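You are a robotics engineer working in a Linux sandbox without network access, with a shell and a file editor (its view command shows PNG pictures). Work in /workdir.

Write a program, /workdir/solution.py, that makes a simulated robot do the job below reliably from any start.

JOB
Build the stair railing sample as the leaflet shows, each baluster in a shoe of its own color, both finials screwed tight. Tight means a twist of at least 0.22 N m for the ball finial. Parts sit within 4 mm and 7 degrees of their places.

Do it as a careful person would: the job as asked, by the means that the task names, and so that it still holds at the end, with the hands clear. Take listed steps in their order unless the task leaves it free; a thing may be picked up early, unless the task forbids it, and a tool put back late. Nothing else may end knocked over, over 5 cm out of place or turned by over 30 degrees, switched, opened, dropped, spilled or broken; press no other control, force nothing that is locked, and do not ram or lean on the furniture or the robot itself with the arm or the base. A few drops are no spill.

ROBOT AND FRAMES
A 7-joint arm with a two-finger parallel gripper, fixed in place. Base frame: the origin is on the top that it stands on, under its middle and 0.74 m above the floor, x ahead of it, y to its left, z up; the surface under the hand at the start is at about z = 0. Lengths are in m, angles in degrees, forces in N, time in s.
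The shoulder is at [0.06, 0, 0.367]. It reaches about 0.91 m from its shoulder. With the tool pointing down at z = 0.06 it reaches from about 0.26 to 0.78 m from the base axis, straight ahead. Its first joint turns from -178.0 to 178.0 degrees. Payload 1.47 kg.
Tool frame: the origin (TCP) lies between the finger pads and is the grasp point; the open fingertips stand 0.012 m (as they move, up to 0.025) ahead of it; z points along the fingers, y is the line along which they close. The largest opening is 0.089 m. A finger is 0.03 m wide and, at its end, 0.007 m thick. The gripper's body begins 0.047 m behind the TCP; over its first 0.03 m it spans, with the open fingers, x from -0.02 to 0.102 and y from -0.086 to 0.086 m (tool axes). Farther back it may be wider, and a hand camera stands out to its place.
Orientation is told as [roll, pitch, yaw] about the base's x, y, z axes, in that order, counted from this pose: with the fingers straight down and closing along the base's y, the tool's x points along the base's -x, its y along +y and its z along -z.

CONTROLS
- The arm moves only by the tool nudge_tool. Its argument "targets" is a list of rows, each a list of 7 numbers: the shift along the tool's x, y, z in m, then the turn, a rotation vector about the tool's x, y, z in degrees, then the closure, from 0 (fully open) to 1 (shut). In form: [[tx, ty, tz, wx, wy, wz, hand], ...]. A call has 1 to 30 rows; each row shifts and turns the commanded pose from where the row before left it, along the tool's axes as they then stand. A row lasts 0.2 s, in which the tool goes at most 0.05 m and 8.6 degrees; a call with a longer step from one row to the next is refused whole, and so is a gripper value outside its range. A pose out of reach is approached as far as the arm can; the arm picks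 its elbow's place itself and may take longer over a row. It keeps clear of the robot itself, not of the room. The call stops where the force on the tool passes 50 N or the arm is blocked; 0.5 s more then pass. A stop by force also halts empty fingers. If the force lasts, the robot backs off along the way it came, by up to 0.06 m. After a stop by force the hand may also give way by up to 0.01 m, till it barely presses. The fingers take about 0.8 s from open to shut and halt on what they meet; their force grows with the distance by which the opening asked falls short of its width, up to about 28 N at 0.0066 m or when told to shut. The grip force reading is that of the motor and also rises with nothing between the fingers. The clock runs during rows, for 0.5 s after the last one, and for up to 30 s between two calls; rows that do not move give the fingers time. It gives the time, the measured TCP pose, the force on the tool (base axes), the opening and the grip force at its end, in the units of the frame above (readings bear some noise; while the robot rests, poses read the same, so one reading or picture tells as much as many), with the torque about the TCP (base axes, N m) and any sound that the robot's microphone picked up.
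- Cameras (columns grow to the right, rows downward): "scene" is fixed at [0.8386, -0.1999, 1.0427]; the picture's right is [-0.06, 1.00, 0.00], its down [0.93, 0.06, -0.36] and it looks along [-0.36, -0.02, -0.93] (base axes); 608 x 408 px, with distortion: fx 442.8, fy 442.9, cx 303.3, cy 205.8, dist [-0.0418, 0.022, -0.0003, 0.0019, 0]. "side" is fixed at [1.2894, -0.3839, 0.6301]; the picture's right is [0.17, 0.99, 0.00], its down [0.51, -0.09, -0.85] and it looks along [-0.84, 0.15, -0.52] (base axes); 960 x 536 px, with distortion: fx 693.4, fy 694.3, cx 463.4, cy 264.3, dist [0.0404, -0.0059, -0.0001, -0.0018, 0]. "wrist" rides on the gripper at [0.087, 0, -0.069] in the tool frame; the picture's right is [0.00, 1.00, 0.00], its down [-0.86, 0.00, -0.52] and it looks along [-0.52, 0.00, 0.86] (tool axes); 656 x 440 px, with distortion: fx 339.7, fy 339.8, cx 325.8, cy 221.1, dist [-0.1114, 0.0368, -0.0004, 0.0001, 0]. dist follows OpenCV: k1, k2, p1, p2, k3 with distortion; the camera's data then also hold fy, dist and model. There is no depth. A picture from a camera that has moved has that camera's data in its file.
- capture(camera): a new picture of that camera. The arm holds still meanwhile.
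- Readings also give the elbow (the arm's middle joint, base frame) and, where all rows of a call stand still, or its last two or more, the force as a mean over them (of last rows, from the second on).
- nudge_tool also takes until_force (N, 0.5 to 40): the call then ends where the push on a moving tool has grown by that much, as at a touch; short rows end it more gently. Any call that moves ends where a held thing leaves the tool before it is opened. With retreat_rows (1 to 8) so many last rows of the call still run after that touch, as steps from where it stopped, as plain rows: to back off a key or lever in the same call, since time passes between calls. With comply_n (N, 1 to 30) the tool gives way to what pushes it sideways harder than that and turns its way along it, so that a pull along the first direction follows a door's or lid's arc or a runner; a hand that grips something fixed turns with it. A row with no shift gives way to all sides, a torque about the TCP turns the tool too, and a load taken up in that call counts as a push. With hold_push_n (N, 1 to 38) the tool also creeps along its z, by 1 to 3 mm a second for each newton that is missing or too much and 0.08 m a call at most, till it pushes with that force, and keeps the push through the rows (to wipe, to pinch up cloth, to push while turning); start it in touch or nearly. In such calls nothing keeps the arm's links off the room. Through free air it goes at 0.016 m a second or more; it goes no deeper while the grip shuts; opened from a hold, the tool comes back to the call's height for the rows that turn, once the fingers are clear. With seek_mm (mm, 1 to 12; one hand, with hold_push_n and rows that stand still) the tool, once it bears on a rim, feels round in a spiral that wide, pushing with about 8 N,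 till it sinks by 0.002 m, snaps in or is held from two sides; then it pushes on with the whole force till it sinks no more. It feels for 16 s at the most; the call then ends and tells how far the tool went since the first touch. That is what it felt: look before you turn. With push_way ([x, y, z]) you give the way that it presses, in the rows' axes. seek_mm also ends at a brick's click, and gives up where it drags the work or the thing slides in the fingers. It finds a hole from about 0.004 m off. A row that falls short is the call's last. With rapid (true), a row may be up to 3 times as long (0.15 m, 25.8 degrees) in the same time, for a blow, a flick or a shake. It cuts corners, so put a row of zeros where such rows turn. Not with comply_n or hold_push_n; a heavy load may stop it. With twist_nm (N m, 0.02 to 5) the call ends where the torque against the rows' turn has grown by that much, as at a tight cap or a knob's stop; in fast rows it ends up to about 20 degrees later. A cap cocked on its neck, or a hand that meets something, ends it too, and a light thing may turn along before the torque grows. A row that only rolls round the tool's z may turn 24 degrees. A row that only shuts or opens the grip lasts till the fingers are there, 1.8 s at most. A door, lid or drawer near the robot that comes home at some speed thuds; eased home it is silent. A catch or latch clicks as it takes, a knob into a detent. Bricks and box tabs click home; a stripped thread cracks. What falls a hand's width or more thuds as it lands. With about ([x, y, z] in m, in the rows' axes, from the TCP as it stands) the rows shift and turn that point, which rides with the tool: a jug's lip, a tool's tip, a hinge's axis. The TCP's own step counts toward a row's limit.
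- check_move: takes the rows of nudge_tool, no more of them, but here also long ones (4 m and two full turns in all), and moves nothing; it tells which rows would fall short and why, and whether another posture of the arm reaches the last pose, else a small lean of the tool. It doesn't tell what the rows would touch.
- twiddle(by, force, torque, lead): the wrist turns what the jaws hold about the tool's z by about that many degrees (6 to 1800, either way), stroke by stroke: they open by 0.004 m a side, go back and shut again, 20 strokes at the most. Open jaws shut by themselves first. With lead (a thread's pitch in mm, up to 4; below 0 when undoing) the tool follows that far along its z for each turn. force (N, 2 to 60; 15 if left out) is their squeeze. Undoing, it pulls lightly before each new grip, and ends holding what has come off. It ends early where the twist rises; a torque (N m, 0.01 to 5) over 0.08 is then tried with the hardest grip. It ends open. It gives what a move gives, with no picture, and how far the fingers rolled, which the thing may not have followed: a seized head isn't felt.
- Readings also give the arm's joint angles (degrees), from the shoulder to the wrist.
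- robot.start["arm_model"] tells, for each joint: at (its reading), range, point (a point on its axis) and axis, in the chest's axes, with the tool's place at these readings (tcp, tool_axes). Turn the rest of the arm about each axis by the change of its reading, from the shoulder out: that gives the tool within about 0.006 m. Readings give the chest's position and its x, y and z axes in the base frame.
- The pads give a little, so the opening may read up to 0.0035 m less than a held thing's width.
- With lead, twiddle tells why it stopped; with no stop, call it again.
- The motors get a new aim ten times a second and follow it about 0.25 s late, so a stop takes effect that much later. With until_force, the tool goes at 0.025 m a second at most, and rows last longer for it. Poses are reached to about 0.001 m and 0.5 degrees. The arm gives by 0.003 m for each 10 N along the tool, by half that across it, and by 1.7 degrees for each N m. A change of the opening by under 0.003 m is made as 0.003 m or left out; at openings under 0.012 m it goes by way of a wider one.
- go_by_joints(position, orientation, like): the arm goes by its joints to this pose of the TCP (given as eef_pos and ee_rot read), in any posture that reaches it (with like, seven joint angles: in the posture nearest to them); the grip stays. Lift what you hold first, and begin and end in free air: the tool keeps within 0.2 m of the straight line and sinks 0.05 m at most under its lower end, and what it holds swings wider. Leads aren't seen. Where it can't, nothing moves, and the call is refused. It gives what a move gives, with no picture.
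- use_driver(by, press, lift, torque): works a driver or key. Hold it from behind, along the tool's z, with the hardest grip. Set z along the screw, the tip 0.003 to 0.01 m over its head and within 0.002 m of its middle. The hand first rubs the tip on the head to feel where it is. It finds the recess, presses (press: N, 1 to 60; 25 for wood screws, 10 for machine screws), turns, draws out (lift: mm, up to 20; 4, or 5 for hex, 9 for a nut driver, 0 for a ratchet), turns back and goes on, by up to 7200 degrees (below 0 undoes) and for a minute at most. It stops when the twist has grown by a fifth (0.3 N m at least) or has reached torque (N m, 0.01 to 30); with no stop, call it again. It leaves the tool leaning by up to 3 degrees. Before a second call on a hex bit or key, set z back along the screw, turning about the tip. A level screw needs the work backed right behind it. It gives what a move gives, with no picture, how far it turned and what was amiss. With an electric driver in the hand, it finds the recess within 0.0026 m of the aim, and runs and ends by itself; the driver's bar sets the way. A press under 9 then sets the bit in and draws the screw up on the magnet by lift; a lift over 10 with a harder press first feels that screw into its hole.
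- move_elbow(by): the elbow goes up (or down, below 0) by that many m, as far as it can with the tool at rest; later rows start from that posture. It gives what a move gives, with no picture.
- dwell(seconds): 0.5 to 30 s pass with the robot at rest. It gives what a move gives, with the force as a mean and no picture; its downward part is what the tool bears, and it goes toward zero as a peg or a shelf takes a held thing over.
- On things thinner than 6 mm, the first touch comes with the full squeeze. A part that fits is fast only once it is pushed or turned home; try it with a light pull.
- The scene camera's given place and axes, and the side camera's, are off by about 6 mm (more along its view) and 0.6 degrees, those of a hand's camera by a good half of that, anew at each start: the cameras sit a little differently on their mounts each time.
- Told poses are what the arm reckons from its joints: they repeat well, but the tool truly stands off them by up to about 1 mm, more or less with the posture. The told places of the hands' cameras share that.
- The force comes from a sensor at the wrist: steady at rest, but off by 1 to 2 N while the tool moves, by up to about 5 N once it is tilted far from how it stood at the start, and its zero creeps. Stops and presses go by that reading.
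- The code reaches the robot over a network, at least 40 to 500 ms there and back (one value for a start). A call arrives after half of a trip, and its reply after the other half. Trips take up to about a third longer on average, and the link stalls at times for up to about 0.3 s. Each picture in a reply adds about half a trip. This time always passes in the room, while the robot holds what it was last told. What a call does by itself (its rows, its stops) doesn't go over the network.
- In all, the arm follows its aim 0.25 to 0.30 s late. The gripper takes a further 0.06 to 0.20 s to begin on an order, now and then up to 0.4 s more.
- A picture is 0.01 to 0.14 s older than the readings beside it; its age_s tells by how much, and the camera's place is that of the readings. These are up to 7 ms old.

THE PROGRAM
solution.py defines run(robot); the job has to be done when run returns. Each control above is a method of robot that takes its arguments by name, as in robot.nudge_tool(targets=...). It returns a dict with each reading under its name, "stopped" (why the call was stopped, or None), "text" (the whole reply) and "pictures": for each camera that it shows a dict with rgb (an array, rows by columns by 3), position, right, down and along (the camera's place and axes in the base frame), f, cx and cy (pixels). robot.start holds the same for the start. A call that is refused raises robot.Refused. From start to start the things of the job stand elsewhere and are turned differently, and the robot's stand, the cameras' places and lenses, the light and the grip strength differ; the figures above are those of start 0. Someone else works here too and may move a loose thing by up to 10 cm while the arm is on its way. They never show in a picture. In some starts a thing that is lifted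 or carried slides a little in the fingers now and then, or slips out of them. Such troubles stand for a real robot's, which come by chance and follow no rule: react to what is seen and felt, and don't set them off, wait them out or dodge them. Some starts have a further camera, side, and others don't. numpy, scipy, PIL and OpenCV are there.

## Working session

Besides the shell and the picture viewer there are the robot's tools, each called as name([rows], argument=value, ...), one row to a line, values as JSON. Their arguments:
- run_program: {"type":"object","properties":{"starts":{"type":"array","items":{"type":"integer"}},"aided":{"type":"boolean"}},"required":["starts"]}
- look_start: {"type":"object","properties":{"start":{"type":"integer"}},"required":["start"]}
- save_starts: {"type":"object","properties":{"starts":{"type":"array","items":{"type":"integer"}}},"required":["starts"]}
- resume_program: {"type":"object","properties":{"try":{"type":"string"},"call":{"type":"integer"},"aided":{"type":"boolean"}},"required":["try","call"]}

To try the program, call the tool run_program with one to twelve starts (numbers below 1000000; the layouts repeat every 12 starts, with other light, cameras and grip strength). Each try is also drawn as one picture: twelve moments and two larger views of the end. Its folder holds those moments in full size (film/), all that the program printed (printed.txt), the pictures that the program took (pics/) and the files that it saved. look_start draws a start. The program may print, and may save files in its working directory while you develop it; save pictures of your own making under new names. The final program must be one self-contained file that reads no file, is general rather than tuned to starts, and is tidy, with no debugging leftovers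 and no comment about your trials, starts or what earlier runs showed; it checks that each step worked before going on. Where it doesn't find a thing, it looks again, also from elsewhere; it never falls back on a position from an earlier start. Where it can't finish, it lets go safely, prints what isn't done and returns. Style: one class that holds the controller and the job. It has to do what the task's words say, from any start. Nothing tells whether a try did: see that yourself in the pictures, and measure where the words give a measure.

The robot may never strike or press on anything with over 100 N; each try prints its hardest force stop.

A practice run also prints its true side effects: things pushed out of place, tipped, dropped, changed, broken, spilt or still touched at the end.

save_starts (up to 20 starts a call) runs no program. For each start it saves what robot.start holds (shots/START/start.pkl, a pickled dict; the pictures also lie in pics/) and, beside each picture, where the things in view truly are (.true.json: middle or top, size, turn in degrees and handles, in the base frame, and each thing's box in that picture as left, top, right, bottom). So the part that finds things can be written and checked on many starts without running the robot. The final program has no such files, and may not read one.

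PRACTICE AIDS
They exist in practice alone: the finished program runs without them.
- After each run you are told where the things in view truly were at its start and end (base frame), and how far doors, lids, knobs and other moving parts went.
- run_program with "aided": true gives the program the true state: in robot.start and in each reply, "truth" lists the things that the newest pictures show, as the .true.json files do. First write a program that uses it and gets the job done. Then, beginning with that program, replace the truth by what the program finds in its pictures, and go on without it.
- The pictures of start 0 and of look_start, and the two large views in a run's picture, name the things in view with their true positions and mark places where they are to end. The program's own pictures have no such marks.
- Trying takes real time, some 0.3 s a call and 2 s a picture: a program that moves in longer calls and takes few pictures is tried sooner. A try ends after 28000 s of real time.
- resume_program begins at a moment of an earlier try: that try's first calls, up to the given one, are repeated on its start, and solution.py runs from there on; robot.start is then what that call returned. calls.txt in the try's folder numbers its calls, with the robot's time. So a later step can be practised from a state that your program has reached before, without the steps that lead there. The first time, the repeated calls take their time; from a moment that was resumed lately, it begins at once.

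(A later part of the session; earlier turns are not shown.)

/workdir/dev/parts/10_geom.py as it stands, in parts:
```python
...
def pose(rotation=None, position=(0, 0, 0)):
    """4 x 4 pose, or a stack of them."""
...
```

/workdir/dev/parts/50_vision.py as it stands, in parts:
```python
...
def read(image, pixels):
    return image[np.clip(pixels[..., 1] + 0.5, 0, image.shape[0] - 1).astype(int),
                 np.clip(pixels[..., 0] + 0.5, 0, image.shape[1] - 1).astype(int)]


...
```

```bash
cd /workdir/dev; wc -l parts/*; cat parts/10_geom.py; cat k32.py
```

```text
    13 parts/00_head.py
    75 parts/10_geom.py
    81 parts/20_kin.py
   153 parts/30_shapes.py
   238 parts/40_plan.py
   524 parts/50_vision.py
   235 parts/60_control.py
   146 parts/65_find.py
   391 parts/70_handle.py
   227 parts/80_job.py
     4 parts/99_run.py
  2087 total

# ---------------------------------------------------------------- poses

EX, EZ = np.eye(3)[[0, 2]]


def pose(rotation=None, position=(0, 0, 0)):
    """4 x 4 pose, or a stack of them."""
    rotation = np.eye(3) if rotation is None else np.asarray(rotation)
    position = np.asarray(position, float)
    out = np.zeros(np.broadcast_shapes(rotation.shape[:-2], position.shape[:-1]) + (4, 4))
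    out[..., :3, :3], out[..., :3, 3], out[..., 3, 3] = rotation, position, 1
    return out


def spin(axis, angle):
    """Rotation matrices about axis 0, 1 or 2 (radians)."""
    angle = np.asarray(angle, float)
    out = np.zeros(angle.shape + (3, 3))
    i, j = (axis + 1) % 3, (axis + 2) % 3
    out[..., axis, axis] = 1
    out[..., i, i] = out[..., j, j] = np.cos(angle)
    out[..., j, i] = np.sin(angle)
    out[..., i, j] = -np.sin(angle)
    return out


def shift(x=0.0, y=0.0, z=0.0):
    return pose(None, np.stack(np.broadcast_arrays(x, y, z), -1))


def turn(axis, degrees):
    return pose(spin(axis, np.radians(degrees)))


def twist(vector):
    """Pose from a shift and a rotation vector."""
    return pose(Rotation.from_rotvec(vector[3:]).as_matrix(), vector[:3])


def untwist(frame):
    return np.r_[frame[:3, 3], Rotation.from_matrix(frame[:3, :3]).as_rotvec()]


def carry(frames, points):
    """Points given in each frame, expressed in the frames' parent."""
    return points @ np.swapaxes(frames[..., :3, :3], -1, -2) + frames[..., None, :3, 3]


def blend(a, b, share):
    return pose(a[:3, :3] @ Rotation.from_rotvec(untwist(inv(a) @ b)[3:] * share).as_matrix(),
                a[:3, 3] + share * (b[:3, 3] - a[:3, 3]))


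def gap(a, b):
    """Distance (m) and angle (degrees) between two poses."""
    step = untwist(inv(a) @ b)
    return norm(step[:3]), np.degrees(norm(step[3:]))


def heading(frame, axis=0):
    return np.degrees(np.arctan2(frame[1, axis], frame[0, axis]))


def dot(a, b):
    return np.einsum("...i,...i", a, b)


def unit(vectors):
    return vectors / np.sqrt(dot(vectors, vectors) + 1e-30)[..., None]


def grid(*axes):
    return np.stack(np.meshgrid(*axes, indexing="ij"), -1).reshape(-1, len(axes))

from w import *
import time
b,L=offline('034_start63',20);n='black shoe';b.held=None
V={i:make_view(L[i]['p'],handblock(L[i]['tool'],L[i]['opening'],.002),L[i]['mount'],L[i]['cast']) for i in range(14,22)}
for ks in ((18,19,20),(19,20,21),(15,19,20),(15,17,21)):
  for m,c in ((n,(.4917,-.1143)),(n,(.483,-.113)),('silver shoe',(.4917,-.1143)),('silver shoe',(.45,-.08))):
    t=time.time();s,F=detect_leaning([V[k] for k in ks],m,shift(*c,.005),b.screens(m))
    print(m[0],'%.2f'%s,carry(F,np.array([[0,0,.01]]))[0],round(np.degrees(np.arccos(F[2,2]))),round(time.time()-t),end='; ')
  print()
```

```bash
cd /workdir/dev; cat parts/65_find.py; grep -n "def " parts/50_vision.py
```

```text
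    # ------------------------------------------------------------ finding

    def spots(self, step, margin, *names):
        """Places on the table, this far from its edges, where nothing else is known to be."""
        cells = grid(*[np.arange(margin - half, half - margin, step) for half in TABLE_HALF])
        spots = carry(self.things["table"], np.c_[cells, np.zeros(len(cells))]) * [1, 1, 0]
        for box in zip(*solids_of(self.others("table", "rest", *names))):
            spots = spots[box_distance(spots + 0.012 * EZ, *box) > 0.006]
        return spots

    def search_anew(self, centre, spread):
        """Drops the pictures taken so far, and expects what is sought within about this spread of a place."""
        cells = self.spots(0.03, 0.03, "tread", *self.placed) + 0.015 * EZ
        if "tread" in self.things:
            cells[(np.abs(carry(inv(self.things["tread"]), cells)) < SOLIDS["tread"][0, 3:6] + EZ).all(1), 2] = 0.04
        self.views, self.cells = [], cells[norm(cells[:, :2] - SHOULDER[:2], axis=1) < 0.92]
        self.unseen = 1 / (1 + (norm(self.cells[:, :2] - centre[:2], axis=1) / spread) ** 4)

    def scan(self):
        """Adds a picture of the part of the table that has been seen the least."""
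        self.views.append(self.look(self.cells, self.unseen, 0.38))
        self.unseen[self.in_sight(self.view.camera[None], self.cells, self.screens())[0]] *= 0.03

    def guess(self, name, views, spots, fallen):
        """The likeness and pose of a thing at the best of these spots; one that has fallen may lie in any way."""
        kind, solids, found = kind_of(name), self.screens(name), (0, None)
        if name in BARS and "rest" in self.things:
            across = carry(self.things["rest"], grid(np.arange(-0.09, 0.091, 0.006), [-0.008, 0, 0.008], [0]))
            across = across[norm(across[:, None] - spots[::5], axis=2).min(1, initial=1) < 0.02]
            lying = turn(2, heading(self.things["rest"])) @ RESTING[kind][0][0]
            found = detect(views, name, across, solids, [(lying, 20, 0)])
        if found[0] < SURE:
            facing = turn(2, heading(self.things["table"]))
            restings = [(facing @ frame, span, doubt) for frame, span, doubt in RESTING[kind]]
            found = max(found, detect(views, name, spots, solids, restings[:9 if fallen else 1]), key=lambda one: one[0])
        return found

    def find_on_place(self, name):
        """Looks whether a part that got lost has come down on or in its own place."""
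        kind, place = kind_of(name), self.things["tread"] @ PLACES[name]
        frames, views = shift(z=np.arange(0, SEATS[kind][0], 0.0015)) @ place, []
        self.things[name] = frames[-1]
        for _ in range(2):
            views.append(self.look_at(name, place, views))
        del self.things[name]
        solids, shapes = self.screens(name), [thinned(SHAPES[kind], 100)] * 2
        frame = frames[np.argmax(agreement(views, name, frames, shapes, solids)[0])]
        fitted = fit(views, name, frame, middle_of(name, frame), CLOSE_BY, solids)[0]
        self.views += views
        self.trace("on place", name, match(views, name, fitted, solids), untwist(inv(place) @ fitted))
        if likeness(*match(views, name, fitted, solids)) > SEEN and np.less(gap(frame, fitted), [0.005, 7]).all():
            self.things[name] = frame

    def find(self, name, fallen=False):
        """Seeks a thing in the pictures so far, and looks again from nearer or elsewhere till it is sure."""
        step = SEARCH[kind_of(name)][0]
        spots = self.spots(step, 0.02, name)
        if fallen and name in PLACES:
            top = grid(np.arange(-0.12, 0.121, step), np.arange(-0.05, 0.051, step), [TREAD_TOP])
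            spots = np.vstack([spots, carry(self.things["tread"], top)])
        for attempt in range(10):
            if attempt or not self.views:
                self.scan()
            score, frame = self.guess(name, self.views[-12:], spots, fallen or attempt > 1)
            self.trace("guess", name, score, frame if frame is None else frame[:3, 3])
            if score > LIKELY * (0.7 ** attempt if fallen else 1) and (score < SURE or fallen):
                near = norm(spots[:, :2] - frame[:2, 3], axis=1) < 4 * step
                for _ in range(1 + fallen):
                    self.views.append(self.look_at(name, frame, self.views[-1:]))
                found = [self.guess(name, self.views[-1 - fallen:], spots[near], True)]
                if fallen and name in PLACES and found[0][0] < 1:
                    found.append(detect_leaning(self.views[-3:], name, frame, self.screens(name)))
                score, frame = max(found, key=lambda one: one[0])
                self.trace("close", name, score, frame if frame is None else frame[:3, 3])
                spots = spots[~near] if score < LIKELY else spots
            if score > max(SEEN, 1 - 0.06 * attempt):
                return self.set_frame(name, frame)
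        raise RuntimeError(f"the {name} is not to be found")

    def lose(self, name, place):
        """Forgets a thing that is no longer where it was; the search for it will begin around a place."""
        self.things.pop(name, None)
        self.search_anew(place, 0.12)

    def parts_near(self, spheres, distance):
        """The loose parts that lie within a distance of these spheres."""
        return [part for part, frame in self.others(*self.placed).items()
                if part in PLACES and clearance(np.eye(4), spheres, solids_of({part: frame}), distance) < distance]

    def lose_around(self, name, place):
        """Forgets a thing, and the loose parts near a place too, since they may have been knocked."""
        for part in self.parts_near(np.array([[*place[:2], 0, 0]]), 0.11):
            del self.things[part]
        self.lose(name, place)

    def correct_mount(self, tread, change):
        self.things["tread"], self.mount, self.eye = tread, self.mount @ change, self.eye @ change
        for view in self.views:
            view.camera = view.camera @ change

    def calibrate(self):
        """Learns from views of the tread how the hand camera sits on its mount, and its color cast."""
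        tread, views, solids = self.things["tread"], [], self.screens("tread")
        points = carry(tread, grid(np.linspace(-0.11, 0.11, 8), [-0.05, 0, 0.05], [TREAD_TOP + 0.002]))
        for _ in range(4):
            views.append(self.look(points, np.ones(len(points)), 0.24, unlike=views))
        self.views += views
        tread, change = detect_mount(views, tread, solids)
        self.correct_mount(tread, change)
        self.correct_mount(*fit(self.views, "tread", tread, tread, ON_TOP, solids, ON_MOUNT, (7, 5, 3, 2, 1.5, 1.5)))
        self.trace("calibrated", untwist(self.mount), match(views, "tread", self.things["tread"], solids)[0])
        if match(views, "tread", self.things["tread"], solids)[0] < SURE:
            raise RuntimeError("the views of the tread do not agree")
        self.mount_doubt, self.cast = 0.002, np.median([view.cast for view in self.views], 0)
        for view in self.views:
            view.tint[..., :2] += view.cast - self.cast
            view.colors = {}

    def survey(self):
        """Finds the table and all that is on it. Till the tread's posts are known, the hand stays above them."""
        scene = self.room_view(self.robot.start["pictures"]["scene"])
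        table = find_table([scene]) @ shift(y=-0.035)
        self.things["table"] = shift(z=STUD_TOP) @ table
        self.search_anew(table[:3, 3], 2.0)
        self.views = [scene]
        self.find("leaflet")
        self.views = [self.view]
        for _ in range(3):
            self.scan()
        self.find("tread")
        self.things["table"] = table
        self.calibrate()
        for _ in range(2):
            self.scan()
        table = find_table(self.views + [scene])
        table = fit(self.views, "table", table, table, [0.02, 0.02, 0, 0, 0, 0.03], self.screens(),
                    reaches=(20, 12, 7, 4, 2, 2))[0]
        self.things["table"], self.tread_start = table @ shift(y=-0.012), self.things["tread"]
        self.find_missing()

    def find_missing(self, fallen=False):
        """Finds the things whose places are not known, the plainest ones first."""
        for name in ["tread", "rail", "gold bar", "copper bar", "rest", "black bar", "silver bar", *SHOES, *FINIALS]:
            if name not in self.things and name != self.held:
                self.find(name, fallen)
4:def loft(rings, sides=4, x=0.0, y=0.0):
13:def even(*rings):
18:def rounded(half_x, half_y, z, radius, angles):
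23:def sampled(colored, plain, spacing):
46:def build_shapes():
94:def tints(rgb, cast=None):
107:def ramp(value, low, high):
111:def color_map(view, name):
119:def color_share(tint, color):
140:def whole_picture(rgb):
144:def make_view(picture, blockers, mount=np.eye(4), cast=None):
164:def project(view, points, camera=None):
175:def read(image, pixels):
180:def hidden(eyes, points, solids):
193:def self_hidden(shape, eye, points):
205:def outline(edges, eyes):
216:def thinned(shape, count):
222:def in_view(view, points, solids):
228:def ripple(view, frames, solids):
240:def sockets(view, frames, solids):
251:def evidence(view, name, frames, shape, solids):
266:def agreement(views, name, frames, shapes, solids):
285:def likeness(agreed, share, distinct):
290:def search(score, spots, lying, step, degrees):
304:def find_table(views):
311:    def score(frames, count):
326:def edge_offsets(view, at, normal, reach):
340:def fit(views, name, frame, about, slack, solids, mount_slack=np.zeros(6), reaches=(5, 3, 2, 1.5, 1.5)):
348:    def poses(values):
395:def middle_of(name, frame):
399:def match(views, name, frame, solids):
410:def uncovered(view, solids):
421:def detect(views, name, spots, solids, restings):
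441:    def score(frames, count):
447:    def fitted(frame):
459:def detect_leaning(views, name, frame, solids):
476:def detect_mount(views, tread, solids):
482:    def poses(values):
485:    def misfit(values):
493:def detect_held(view, name, frame, tool, solids):
508:def detect_tip(views, name, frame, tool):
```

```bash
cd /workdir/dev; python3 - <<'E'
import re
p='parts/10_geom.py';s=open(p).read()
s=s.replace('''    """Pose from a shift and a rotation vector."""
    return pose(Rotation.from_rotvec(vector[3:]).as_matrix(), vector[:3])''','''    """Pose from a shift and a rotation vector, or a stack of them."""
    vector = np.asarray(vector, float)
    return pose(Rotation.from_rotvec(vector[..., 3:]).as_matrix(), vector[..., :3])''')
open(p,'w').write(s)
E
sh build.sh; sed -n 395,524p parts/50_vision.py; OMP_NUM_THREADS=1 python3 k32.py
```

```text
def middle_of(name, frame):
    return pose(None, carry(frame, SOLIDS[kind_of(name)][:1, :3])[0])


def match(views, name, frame, solids):
    """The agreement and share in view of a thing in one pose, without the parts that it hides itself."""
    shape, shapes = SHAPES[kind_of(name)], []
    for view in views:
        eye = carry(inv(frame), view.camera[None, :3, 3])[0]
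        edges = shape.edges[outline(shape.edges, eye)[0]]
        shapes.append(SimpleNamespace(edges=edges[~self_hidden(shape, eye, edges[:, 0])],
                                      faces=shape.faces[~self_hidden(shape, eye, shape.faces[:, 0])]))
    return np.ravel(agreement(views, name, frame[None], shapes, solids))


def uncovered(view, solids):
    """The view without the parts that these solids cover."""
    mask = view.open.copy()
    for frame, half, radius in zip(*solids):
        corners = carry(frame, grid(*[np.linspace(-1, 1, 4)] * 3) * (half + 0.8 * radius))
        corners = corners[(corners - view.camera[:3, 3]) @ view.camera[:3, 2] > 0.03]
        if len(corners):
            cv2.fillConvexPoly(mask, cv2.convexHull(np.int32(project(view, corners))), 0)
    return SimpleNamespace(**{**vars(view), "open": mask})


def detect(views, name, spots, solids, restings):
    """Seeks a thing, lying in one of these ways, at the spots that show its color. Returns likeness and pose."""
    kind, masked = kind_of(name), [uncovered(view, solids) for view in views]
    step, height, radius = SEARCH[kind]
    patch = np.c_[radius * grid(*[np.linspace(-0.8, 0.8, 5)] * 2), np.full(25, height)]
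    if len(spots) > 300:
        colored, seen = np.zeros((2, len(spots)))
        for view in masked:
            pixels = project(view, spots[:, None] + patch)
            shown = read(view.open, pixels)
            colored, seen = colored + (read(color_map(view, name), pixels) * shown).sum(1), seen + shown.sum(1)
        share = colored / (seen + 5)
        spots = spots[np.argsort(-share)[:min((share > 0.1).sum(), 1500 if kind == "shoe" else 500)]]
    else:
        masked = views
    shapes = {count: [thinned(SHAPES[kind], count)] * len(views) for count in (30, 100)}
    degrees = min(np.degrees(1.3 * step / np.abs(shapes[30][0].faces[:, 0]).max()), 20)
    core, half = thing_spheres(kind, np.eye(4)), SOLIDS[kind][0, 3:6]
    lengthwise = np.diag(half)[np.argmax(half)]

    def score(frames, count):
        if count == 30:
            return likeness(*agreement(masked, name, frames, shapes[count], None))
        overlapping = clearance(frames, core, solids, 0) < -0.003
        return likeness(*agreement(views, name, frames, shapes[count], solids)) - overlapping

    def fitted(frame):
        return fit(views, name, frame, middle_of(name, frame), ON_TOP * step / 0.006, solids)[0]

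    found = [(-np.inf, None)]
    for resting, span, doubt in restings if len(spots) else ():
        frame = search(score, spots, turn(2, np.arange(-span / 2, span / 2, degrees)) @ resting, step, degrees)
        frames = fitted(frame) @ pose(None, np.outer(np.linspace(-0.3, 0.3, 61), lengthwise))
        frame = fitted(frames[np.argmax(score(frames, 100))])
        found.append((likeness(*match(views, name, frame, solids)) - doubt, frame))
    return max(found, key=lambda one: one[0])


def detect_leaning(views, name, frame, solids):
    """Seeks a thing near a frame in any attitude, as when it leans on something. Returns likeness and pose."""
    kind, middle, rng = kind_of(name), middle_of(name, np.eye(4)), np.random.default_rng(0)
    core, half = thing_spheres(kind, np.eye(4)), SOLIDS[kind][0, 3:6]
    slack = 0.006 * np.r_[1, 1, 1, 1 / np.maximum(np.roll(half, 1), np.roll(half, 2))]
    frames, shapes = frame[None], [thinned(SHAPES[kind], 60)] * len(views)
    for copies, reach, keep in ((15000, [1, 1, 1, 5, 5, 5], 300), (20, 0.4, 150), (20, 0.25, 60), (20, 0.12, 12)):
        jitter = reach * slack * rng.normal(size=(len(frames) * copies, 6))
        jitter[::copies] = 0
        frames = np.repeat(frames, copies, 0) @ middle @ twist(jitter) @ inv(middle)
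        floor = (carry(frames, core[:, :3])[..., 2] - core[:, 3]).min(1)
        scores = likeness(*agreement(views, name, frames, shapes, solids))
        frames = frames[np.argsort((np.minimum(clearance(frames, core, solids, 0), floor) < -0.003) - scores)[:keep]]
    frames = [fit(views, name, one, one @ middle, slack / 2, solids)[0] for one in frames]
    return max(((likeness(*match(views, name, one, solids)) - 0.2, one) for one in frames), key=lambda one: one[0])


def detect_mount(views, tread, solids):
    """Roughly, the tread's pose and the camera's seat on its mount, from where each view alone shows the tread."""
    marks, steps = grid(POCKETS, [-0.03, 0.03], [TREAD_TOP]), np.arange(-0.024, 0.025, 0.004)
    spots, lying = carry(tread, grid(steps, steps, [0])), [(turn(2, heading(tread)), 10, 0)]
    seen = [project(view, carry(detect([view], "tread", spots, solids, lying)[1], marks)) for view in views]

    def poses(values):
        return tread @ twist(values[:6] * ON_TOP * 3), twist(values[6:] * ON_MOUNT)

    def misfit(values):
        frame, mount = poses(values)
        expected = [project(view, carry(frame, marks), view.camera @ mount) for view in views]
        return np.r_[values, 0.3 * np.subtract(expected, seen).ravel()]

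    return poses(least_squares(misfit, np.zeros(12), loss="soft_l1").x)


def detect_held(view, name, frame, tool, solids):
    """Where a held thing's edges show, which was last at this frame but may have slid between the fingers."""
    views = [SimpleNamespace(**{**vars(view), "open": whole_picture(view.rgb), "tint": 0 * view.tint, "colors": {}})]
    kind, middle = kind_of(name), middle_of(name, frame)[:3, 3]
    across = unit(np.cross(tool[:3, 1], middle - view.camera[:3, 3]))
    about = pose(np.c_[across, tool[:3, 1], np.cross(across, tool[:3, 1])], middle)
    x, z, angle = np.unique(grid(np.linspace(-1, 1, 29), [-1, 0, 1], np.linspace(-1, 1, 21)) * SLIDES[kind], axis=0).T
    frames = about @ shift(x, 0, z) @ turn(1, angle) @ inv(about) @ frame
    doubt = 0.09 + 0.009 * np.abs(angle)
    best = np.argmax(agreement(views, name, frames, [thinned(SHAPES[kind], 100)], solids)[0] - doubt)
    found = [fit(views, name, start, about, IN_HAND, solids)[0] for start in (frame, frames[best])]
    stayed, slid = (match(views, name, one, solids)[0] for one in found)
    return found[int(slid > stayed + doubt[best])]


def detect_tip(views, name, frame, tool):
    """Where a held bar hangs, which may have swung: between these pictures, only what lies past its tip changes."""
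    view = views[-1]
    pivot = min(carry(frame, np.outer([-0.068, 0.068], EZ)), key=lambda point: norm(point - tool[:3, 3]))
    about = pose(tool[:3, :3], pivot)
    frames = about @ turn(1, np.arange(-12, 30, 0.2)) @ inv(about) @ frame
    last_rows = project(view, carry(frames, SHAPES[kind_of(name)].edges[:, 0]))[..., 1].max(1)
    column = int(project(view, pivot)[0])
    change = np.ptp([np.log(one.rgb[:, column - 4:column + 5] + 30) for one in views], axis=0).mean((1, 2))
    changed = np.flatnonzero(np.convolve(change > 0.35, np.ones(4), "valid") == 4)
    changed = changed[(changed > last_rows.min() - 3) & (changed < last_rows.max())]
    if not len(changed):
        return frame
    row = changed[0] - 1.5 + np.argmax(np.diff(change[changed[0] - 2:changed[0] + 5]))
    if row < last_rows.min() + 3:
        raise RuntimeError(f"the {name} has swung far in the fingers")
    return frames[np.argmax(last_rows < row)]
b 0.08 [ 0.483 -0.122  0.016] 85 5; b 0.21 [ 0.487 -0.12   0.021] 110 6; s -0.09 [ 0.493 -0.124  0.032] 58 6; s 0.16 [ 0.447 -0.067  0.014] 96 6; 
b 0.48 [ 0.495 -0.112  0.016] 96 6; b 0.42 [ 0.489 -0.106  0.013] 96 6; s 0.06 [ 0.504 -0.111  0.038] 116 5; s 0.19 [ 0.438 -0.059  0.015] 95 6; 
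b 0.58 [ 0.49  -0.116  0.018] 50 6; b 0.19 [ 0.485 -0.121  0.021] 89 6; s -0.01 [ 0.499 -0.111  0.036] 76 6; s 0.10 [ 0.445 -0.066  0.013] 96 6; 
b 0.33 [ 0.487 -0.123  0.026] 89 6; b 0.46 [ 0.486 -0.123  0.018] 89 6; s -0.03 [ 0.489 -0.108  0.018] 85 6; s -0.00 [ 0.453 -0.072  0.017] 96 6; 
```

```bash
cd /workdir/dev; cat parts/70_handle.py
```

```text
    # ------------------------------------------------------------ choosing grips

    def tightness(self, name, frames, grips, taking):
        """For a thing at each frame and each grip: a cost for lack of room on the way in and out, and for bumps."""
        kind, width, solids = kind_of(name), width_of(name, grips[0]), solids_of(self.others(name))
        tools = frames[:, None] @ grips
        loaded = loaded_path(name, tools, taking)
        room = np.where(tools[..., 2, 2] < 0.05, 0.02, 0)
        for paths, spheres, allowance in (
                (loaded[:, :, :1], hand_spheres(width), 0),
                (empty_path(tools), hand_spheres(width + (PLAY if taking else LETTING_GO)), 0),
                (loaded[:, :, 1:], hand_spheres(width), 0),
                (loaded[:, :, 1:] @ inv(grips)[:, None], thing_spheres(kind, np.eye(4)), 0.009 * taking)):
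            free = room > ROOM
            room[free] = np.minimum(room[free], clearance(paths[free], spheres, solids, 0.02).min(1) + allowance)
        return np.where(room > ROOM, 0.004 / np.maximum(room, ROOM), np.inf) + self.bumpiness(tools)

    def bumpiness(self, tools):
        """A cost for tool poses like those at which the fingers have met something before."""
        return sum(2 * (norm(tools[..., :3, 3] - bump[:3, 3], axis=-1) < 0.02)
                   * (np.abs(tools[..., :3, 1] @ bump[:3, 1]) > 0.9) for bump in self.bumps)

    def reaches(self, name, tools, load, taking, keep):
        """The arm's ways to take or put a thing at these tool poses: index, the posture to come from, cost."""
        legs = empty_path(tools), loaded_path(name, tools, taking)
        index, joints, strain = ways(np.concatenate(legs[::-1] if taking else legs, 1), self.others(name), load, keep)
        return index, joints, strain + self.effort(joints, 0.2)

    def rate(self, name, frames, grips, families, taking):
        """The cost of each grip on a thing at the best of these frames; grips of one family share their postures."""
        tight, costs = self.tightness(name, frames, grips, taking), np.full(len(grips), np.inf)
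        rows, columns = np.nonzero(np.isfinite(tight))
        _, first, group = np.unique(np.c_[rows, families[columns]], axis=0, return_index=True, return_inverse=True)
        index, _, strain = self.reaches(name, frames[rows[first]] @ grips[columns[first]],
                                        hand_spheres(width_of(name, grips[0])), taking, 12)
        best = np.full(len(first), np.inf)
        np.minimum.at(best, index, strain)
        np.minimum.at(costs, columns, best[group.ravel()] + tight[rows, columns])
        return costs

    def options(self, name, frames, grip, taking):
        """Some good ways to use one grip on a thing at one of these frames: index, the posture to come from, cost."""
        tight = self.tightness(name, frames, grip[None], taking)[:, 0]
        free = np.flatnonzero(np.isfinite(tight))
        load = np.vstack([hand_spheres(width_of(name, grip)), thing_spheres(kind_of(name), inv(grip))])
        index, joints, strain = self.reaches(name, frames[free] @ grip, load, taking, 2000 // (len(free) + 1))
        costs = strain + tight[free[index]]
        good = self.rng.permutation(np.flatnonzero(costs < costs.min(initial=99) + 4))[:250]
        return free[index[good]], joints[good], costs[good]

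    def choose_grip(self, name, grips, targets):
        """The cost, the grip and the first posture for bringing a thing to one of the targets."""
        (grips, costs, families), sides = grips, [variants(name, self.things[name]), variants(name, targets)]
        costs = np.where(fitting(name, grips), costs, np.inf)
        for frames, taking in zip(sides, (True, False)):
            left = np.isfinite(costs)
            if left.any():
                costs[left] += self.rate(name, frames, grips[left], families[left], taking)
        for best in np.argsort(costs)[:min(np.isfinite(costs).sum(), 6)]:
            way, starts, first = self.options(name, sides[0], grips[best], True)
            _, ends, second = self.options(name, sides[1], grips[best], False)
            if len(starts) and len(ends):
                start = np.argmin(first + (second + sway(starts[:, None], ends)).min(1))
                self.trace("grip", name, costs[best], families[best])
                return costs[best], SYMMETRIES[kind_of(name)][way[start]] @ grips[best], starts[start]
        return np.inf, None, None

    # ------------------------------------------------------------ taking and putting

    def confirm(self, name):
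        """Follows a thing in the latest picture, and tells if that shows enough of it. Raises if it has gone."""
        before = self.things[name]
        score, share, frame = self.refit(name, before, ON_TOP)
        self.trace("seen", name, score, share, untwist(inv(before) @ frame))
        if share < (0.33 if name == "tread" else 0.2):
            return False
        distance, angle = gap(before, frame)
        if score < SEEN or distance > 0.008 or angle > 10:
            self.lose(name, before[:3, 3])
            raise RuntimeError(f"the {name} is not where it was")
        self.set_frame(name, frame)
        return True

    def approach(self, name, grip, posture, width=None):
        """Goes to a thing with parted fingers, seeing on the way that it is still there."""
        self.width = width or width_of(name, grip)
        self.set_opening(self.width + PLAY)
        if not self.go(posture):
            raise RuntimeError(f"there is no clear way to the {name}")
        self.glide(self.things[name] @ grip @ shift(z=-0.06))
        self.capture()
        self.confirm(name)
        goal = self.things[name] @ grip
        self.settle(goal @ shift(z=-0.025))
        if self.glide(goal, pace=0.005, until_force=6) and gap(self.tool, goal)[0] > 0.0015:
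            self.bumps.append(goal)
            self.lose_around(name, self.tool[:3, 3])
            raise RuntimeError(f"the hand met something on its way to the {name}")
        self.nudge([STILL])

    def pinch(self, name, under=0.007, over=0.003):
        """Shuts the fingers, which have to halt within these limits of the width."""
        self.set_opening(0)
        if not -under < self.opening - self.width < over + 0.004 * (name in BARS):
            self.bumps.append(self.tool)
            self.lose_around(name, self.tool[:3, 3])
            raise RuntimeError(f"the fingers did not close on the {name}")

    def sight_held(self, views):
        """How the held thing shows in the hand, and by how far that differs from when it was last sighted."""
        name, frame, points = self.held, self.tool @ self.sighted, SHAPES[kind_of(self.held)].faces[:, 0]
        if name not in BARS:
            frame = detect_held(views[-1], name, frame, self.tool, self.screens(name))
        elif len(views) > 2:
            frame = detect_tip(views, name, frame, self.tool)
        sighted = inv(self.tool) @ frame
        return sighted, norm(carry(sighted, points) - carry(self.sighted, points), axis=1).max()

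    def check_hold(self, views):
        """Makes sure that the thing is still in the hand, and follows it if it has slid there."""
        if self.slipped():
            raise RuntimeError(f"the {self.held} is not between the fingers")
        sighted, moved = self.sight_held(views)
        self.trace("hold", moved * 1e3, untwist(sighted @ inv(self.sighted)))
        if moved > (0.002 if self.held in BARS else 0.0015):
            self.hold, self.sighted = sighted @ inv(self.sighted) @ self.hold, sighted

    def grasp(self, name, grip, posture):
        self.approach(name, grip, posture)
        self.pinch(name)
        miss = untwist(inv(self.tool) @ self.things.pop(name) @ grip)
        self.held = name
        self.hold = self.sighted = twist(miss * [1, 0, 1, 0, 1, 0]) @ inv(grip)
        # A small difference is the camera's bias, which stays the same while the thing is held.
        self.sighted, moved = self.sight_held([self.capture()])
        self.trace("gripped", miss, untwist(self.sighted @ inv(self.hold)))
        if moved > 0.0035:
            self.hold = self.sighted

    def take(self, name, grip, posture):
        self.grasp(name, grip, posture)
        if self.glide(*loaded_path(name, self.tool, True)[1::2], pace=0.01):
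            raise RuntimeError(f"the arm was stopped while lifting the {name}")
        self.check_hold([self.capture()])

    def bring(self, targets, watching=True):
        """Carries what is held to just above the best of these targets, and returns that target."""
        name, targets = self.held, variants(self.held, targets)
        for _ in range(4):
            index, ends, costs = self.options(name, targets, inv(self.hold), False)
            if not len(index):
                break
            order = np.argsort(costs + sway(self.joints, ends))
            best = next((k for k in order[:96:8] if self.way_to(ends[k], steady=True)), order[0])
            if not self.go(ends[best]):
                continue
            target, planned, views = targets[index[best]], self.hold, []
            while gap(planned, self.hold)[1] < 3:
                stops = loaded_path(name, target @ inv(self.hold), False)[:0:-1]
                self.settle(stops[min(len(views), len(stops) - 1)])
                if len(views) == len(stops):
                    return target
                views.append(self.capture())
                if watching:
                    self.check_hold(views)
        raise RuntimeError(f"the {name} cannot be put there as it is held")

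    def lower(self, height, force):
        """Lowers the tool till it is just past a height or meets something."""
        self.glide(shift(z=height - self.tool[2, 3] - 0.003) @ self.tool, pace=0.003, until_force=force)

    def let_go(self, frame):
        name, self.held = self.held, None
        self.set_opening(max(self.width + LETTING_GO, self.opening + 0.004))
        self.set_frame(name, frame)
        self.glide(empty_path(self.tool)[-1], pace=0.01)

    def free_places(self, name, resting):
        """A few frames for a thing, lying in this way, that have room around them and are easy to reach.

        A finial is stood up near its post, far from the table's edges, and on this side of the tread.
        """
        spots, body, table = self.spots(0.03, 0.07, name), thing_spheres(kind_of(name), np.eye(4)), self.things["table"]
        upright, start = resting[2, 2] > 0.9 and name != "rail", self.things.get(name, self.tool)
        headings = [0] if upright else np.arange(0, 180 if name in BARS or resting[2, 2] > 0.9 else 360, 30)
        frames = pose(None, spots)[:, None] @ turn(2, headings) @ resting
        room = np.minimum(clearance(frames, body, solids_of({**self.others("table", name), **self.reserved}), 0.09),
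                          from_edge(table, carry(frames, body[:, :3])).min(-1))
        cost = 2 * np.maximum(np.abs(norm(spots[:, :2] - SHOULDER[:2], axis=1) - 0.42) - 0.1, 0)
        cost += 0.5 * norm(spots - start[:3, 3], axis=1) - (from_edge(table, spots) if name in FINIALS else 0)
        worth, chosen = 3 * room + 0.01 * frames[..., :3, 2] @ start[:3, 2], []
        if upright and name in FINIALS:
            tread, worth = self.things["tread"], 9 * np.minimum(room, 0.04)
            cost += 2 * norm(spots[:, :2] - (tread @ PLACES[name])[:2, 3], axis=1)
            cost += hidden(start[:3, 3], spots + 0.01 * EZ, solids_of({"tread": tread}))
        for frame in frames[room > 0.02][np.argsort((cost[:, None] - worth)[room > 0.02])]:
            if len(chosen) < 12 and all(np.dot(gap(frame, one), [17, 0.025]) > 1 for one in chosen):
                chosen.append(frame)
        return np.reshape(chosen, (-1, 4, 4))

    def stages(self, name):
        """Sets of frames in which a part can be set down out of the way, the best set first."""
        kind = kind_of(name)
        if name in BARS and "rest" in self.things:
            slots = self.things["rest"] @ shift(np.linspace(-0.075, 0.075, 7)) @ RESTING[kind][0][0]
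            solids = solids_of(self.others("table", "rest", name))
            yield slots[clearance(slots, thing_spheres(kind, np.eye(4)), solids) > 0.018]
        for resting in STAGES[kind]:
            if name == "rail" and resting[2, 2] < 0.5 < self.things.get(name, np.eye(4))[2, 2]:
                return    # only a rail that has fallen over is stood on its end
            frames = self.free_places(name, resting)
            if name in FINIALS and resting[2, 2] < 0.9 and len(frames):
                index = self.options(name, variants(name, frames), RAISING_GRIP, True)[0]
                frames = frames[np.unique(index // len(SYMMETRIES[kind]))]
            yield from np.split(frames, [2, 4, 7] if name in FINIALS else [5])

    def set_down(self, targets, watching=True):
        target = self.bring(targets, watching)
        self.lower((target @ inv(self.hold))[2, 3], 3 if self.held in FINIALS else 8)
        self.let_go(target)

    def stage(self, name):
        """Moves a thing to a free place where it is easy to take anew, and stands it upright if it can."""
        for grips in MOVING_GRIPS[kind_of(name)]:
            for targets in self.stages(name):
                cost, grip, posture = self.choose_grip(name, grips, targets)
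                if np.isfinite(cost):
                    self.take(name, grip, posture)
                    self.set_down(targets)
                    return True
        return False

    def rough_grip(self, name, points):
        """The best grip, with its posture and width, by which a thing of this outline can be drawn out backwards."""
        found = [(np.inf, None, None, None)]
        for tools, costs, width in rough_grips(points):
            hand, paths = hand_spheres(width + PLAY), empty_path(tools)
            room = clearance(paths, hand, solids_of(self.others(name))).min(1)
            free = np.flatnonzero(room > ROOM)
            index, joints, strain = ways(paths[free], self.others(name), hand, 6)
            costs = (costs + 0.004 / np.maximum(room, ROOM) + self.bumpiness(tools))[free[index]]
            found += zip(costs + strain + self.effort(joints, 0.2), inv(self.things[name]) @ tools[free[index]],
                         joints, [width] * len(index))
        return min(found, key=lambda one: one[0])[1:]

    def pull_out(self, name):
        """Gets a part out of a tight spot from whichever side is free. It may turn as the fingers close on it."""
        points = carry(self.things[name], SHAPES[kind_of(name)].edges[:, 0])
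        grip, posture, width = self.rough_grip(name, points)
        if grip is None:
            return False
        self.trace("rough", name, width * 1e3, (self.things[name] @ grip)[:3, 2])
        self.approach(name, grip, posture, width)
        self.pinch(name, width - 0.008, 0.008)
        frame = self.things.pop(name)
        self.held, self.width = name, self.opening
        self.hold = self.sighted = inv(self.tool) @ frame
        if self.glide(shift(z=0.001) @ empty_path(self.tool)[-1], pace=0.005, until_force=15):
            raise RuntimeError(f"the arm was stopped while drawing the {name} out")
        hovering = shift(*-frame[:2, 3], 0.003 - points[:, 2].min()) @ frame
        self.set_down(self.free_places(name, hovering), watching=False)
        self.lose(name, self.things[name][:3, 3])
        self.find(name, fallen=True)
        return True

    # ------------------------------------------------------------ sliding

    def slides(self, name, riders, moves):
        """The frames along those of these moves (x, y, degrees) that meet nothing and end on the table."""
        start, steps = self.things[name], moves[:, None] * np.linspace(0, 1, 7)[:, None]
        frames = start @ shift(steps[..., 0], steps[..., 1]) @ turn(2, steps[..., 2])
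        spheres = np.vstack([thing_spheres(kind_of(part), inv(start) @ self.things[part]) for part in [name, *riders]])
        room = clearance(frames, spheres, solids_of(self.others("table", name, *riders)))
        ends = carry(inv(self.things["table"]) @ frames[:, -1], spheres[:, :3])
        on_table = (np.abs(ends[..., :2]) < TABLE_HALF - 0.02).all((1, 2))
        return frames[(room.min(1) > np.minimum(room[:, 0] - 0.002, 0.012)) & on_table]

    def slide_grip(self, name, riders, frames):
        """The cost, the grip and the first posture for dragging a thing through these frames."""
        (grips, costs, _), hand = SLIDING_GRIPS[name], hand_spheres(WIDTH[name] + PLAY)
        grips = (turn(2, [0, 180])[:, None] @ grips).reshape(-1, 4, 4)
        entry = empty_path(frames[0] @ grips)
        paths = np.concatenate([empty_path(frames[-1] @ grips)[:, ::-1], frames[-2:0:-1] @ grips[:, None], entry], 1)
        room = np.minimum(clearance(paths, hand, solids_of(self.others(name, *riders))).min(1),
                          clearance(entry, hand, solids_of(self.things)).min(1))
        if name == "tread":
            # It is too heavy to be turned in the fingers, so it is pulled by the post that has the longer way.
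            lengths = norm((frames[-1] @ grips - frames[0] @ grips)[:, :3, 3], axis=1)
            room[lengths < lengths.mean()] = -1
        free = np.flatnonzero(room > ROOM)
        index, joints, strain = ways(paths[free], self.things, hand, 12)
        if not len(index):
            return np.inf, None, None
        costs = np.resize(costs, len(grips)) + 0.004 / np.maximum(room, ROOM) + self.bumpiness(entry[:, 0])
        total = costs[free[index]] + strain + self.effort(joints, 0.5)
        best = np.argmin(total)
        return total[best], grips[free[index[best]]], joints[best]

    def slide(self, name, riders, paths):
        """Drags a thing, with what lies on it, along the first of these paths that the arm can follow."""
        for path in paths:
            cost, grip, posture = self.slide_grip(name, riders, path)
            self.trace("slide", name, untwist(inv(path[0]) @ path[-1]), cost)
            if cost < 16:
                break
        else:
            return False
        self.approach(name, grip, posture)
        if name == "rail":
            options = {"hold_push_n": 14, "push_way": (-self.tool[2, :3]).tolist()}
            self.press(14, 8)
        else:
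            options = {"until_force": 25}
            self.pinch(name)
        start = self.tool
        self.glide(*path[1:] @ inv(path[0]) @ start, pace=0.008, **options)
        self.nudge([STILL])
        move = self.tool @ inv(start)
        move = shift(*self.tool[:2, 3]) @ turn(2, heading(move)) @ shift(*-start[:2, 3])
        for part in [name, *riders]:
            self.set_frame(part, move @ self.things[part])
        self.set_opening(self.width + PLAY)
        self.glide(empty_path(self.tool)[-1], pace=0.01)
        view, place = self.look_at(name, self.things[name]), self.things[name][:3, 3]
        for part in [name, *riders, *self.parts_near(thing_spheres(name, self.things[name]), 0.01)]:
            self.lose(part, place)
        self.views.append(view)
        self.find_missing()
        return True

    def draw_near(self, name, parts):
        """Slides the rest or the rail to where the first of these parts is easy to take, and the others too."""
        steps, start = np.arange(-0.15, 0.151, 0.03), self.things[name]
        riders, turns = (parts, np.arange(-90, 91, 15)) if name == "rest" else ([], [0])
        paths = self.slides(name, riders, grid(steps, steps, turns))
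        costs = np.array([np.dot(gap(start, path[-1]), [0.4, 0.0007]) for path in paths])
        solids = solids_of(self.others("table", name, *parts))
        for part, weight in zip(parts, (2, 0.5, 0.5, 0.5)):
            grips, grip_costs, _ = GRIPS[kind_of(part)]
            grips = variants(part, inv(start) @ self.things[part]) @ grips[np.argmin(grip_costs)]
            tools = paths[:, -1:] @ grips[np.argsort(grips[:, 2, 2])[:2]]
            reach = norm(carry(tools, -WRIST_TO_TCP[None] * EZ)[..., 0, :] - SHOULDER, axis=-1)
            room = clearance(empty_path(tools)[:, :, ::3], hand_spheres(WIDTH[kind_of(part)] + PLAY), solids).min(2)
            costs += weight * (np.maximum(reach, 0.6) + 0.1 * (room < 0.015)).min(1)
        paths = [path for path in paths[np.argsort(costs)[:40]] if np.dot(gap(start, path[-1]), [100, 0.1]) > 1]
        if name == "rest":
            self.rest_stops.append(start)
        return self.slide(name, riders, paths)

    def crowding(self, treads):
        """For each place of the tread: by how much the robot's own stand would be in the way of the work."""
        fingers = np.c_[grid([-0.064, 0.064], [-0.055, 0, 0.055], [0.09]), np.full(6, 0.015)]
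        room = clearance(treads, fingers, solids_of({"stand": self.things["stand"]}))
        posts = norm(carry(treads, np.outer([-POST_X, POST_X], EX))[..., :2] - SHOULDER[:2], axis=-1).min(-1)
        return np.maximum(0.012 - room, 0) + np.maximum(0.2 - posts, 0)

    def make_room(self):
        """Draws the tread a little away from the robot's stand where it has to, but not out of its place."""
        start = self.things["tread"]
        pivot = shift(-0.09 * np.sign(carry(inv(start), SHOULDER[None])[0, 0]))
        steps = grid(np.arange(-0.04, 0.041, 0.005), np.arange(-24, 25, 2))[:, None] * np.linspace(0, 1, 7)[:, None]
        paths = start @ pivot @ shift(steps[..., 0]) @ turn(2, steps[..., 1]) @ inv(pivot)
        paths = paths[[np.less(gap(self.tread_start, path[-1]), [0.044, 25]).all() for path in paths]]
        gains = self.crowding(start) - self.crowding(paths[:, -1])
        paths = paths[np.argsort(-gains)[:min((gains > 0.006).sum(), 5)]]
        if not len(paths):
            return
        self.reserved = {"moved tread": paths[0, -1]}
        for part in self.parts_near(np.vstack([thing_spheres("tread", frame) for frame in paths[0]]), 0.035):
            self.stage(part)
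        if self.slide("tread", [], paths) and self.crowding(self.things["tread"]) < self.crowding(start) - 0.005:
            self.make_room()

    def restore_rest(self):
        """Slides the emptied rest back to where it lay, by its earlier stops where the straight way is not free."""
        for _ in range(12):
            if not self.rest_stops:
                return
            for count, stop in enumerate(self.rest_stops):
                move = inv(self.things["rest"]) @ stop
                moves = np.array([*move[:2, 3], (heading(move) + 90) % 180 - 90]) + grid(
                    [0, -0.015, 0.015], [0, -0.015, 0.015], [0])
                if norm(moves[0] / [0.025, 0.025, 12]) < 1:
                    del self.rest_stops[count:]
                    break
                if self.slide("rest", [], self.slides("rest", [], moves)):
                    break
            else:
                break
        raise RuntimeError("the rest cannot be slid back")
```

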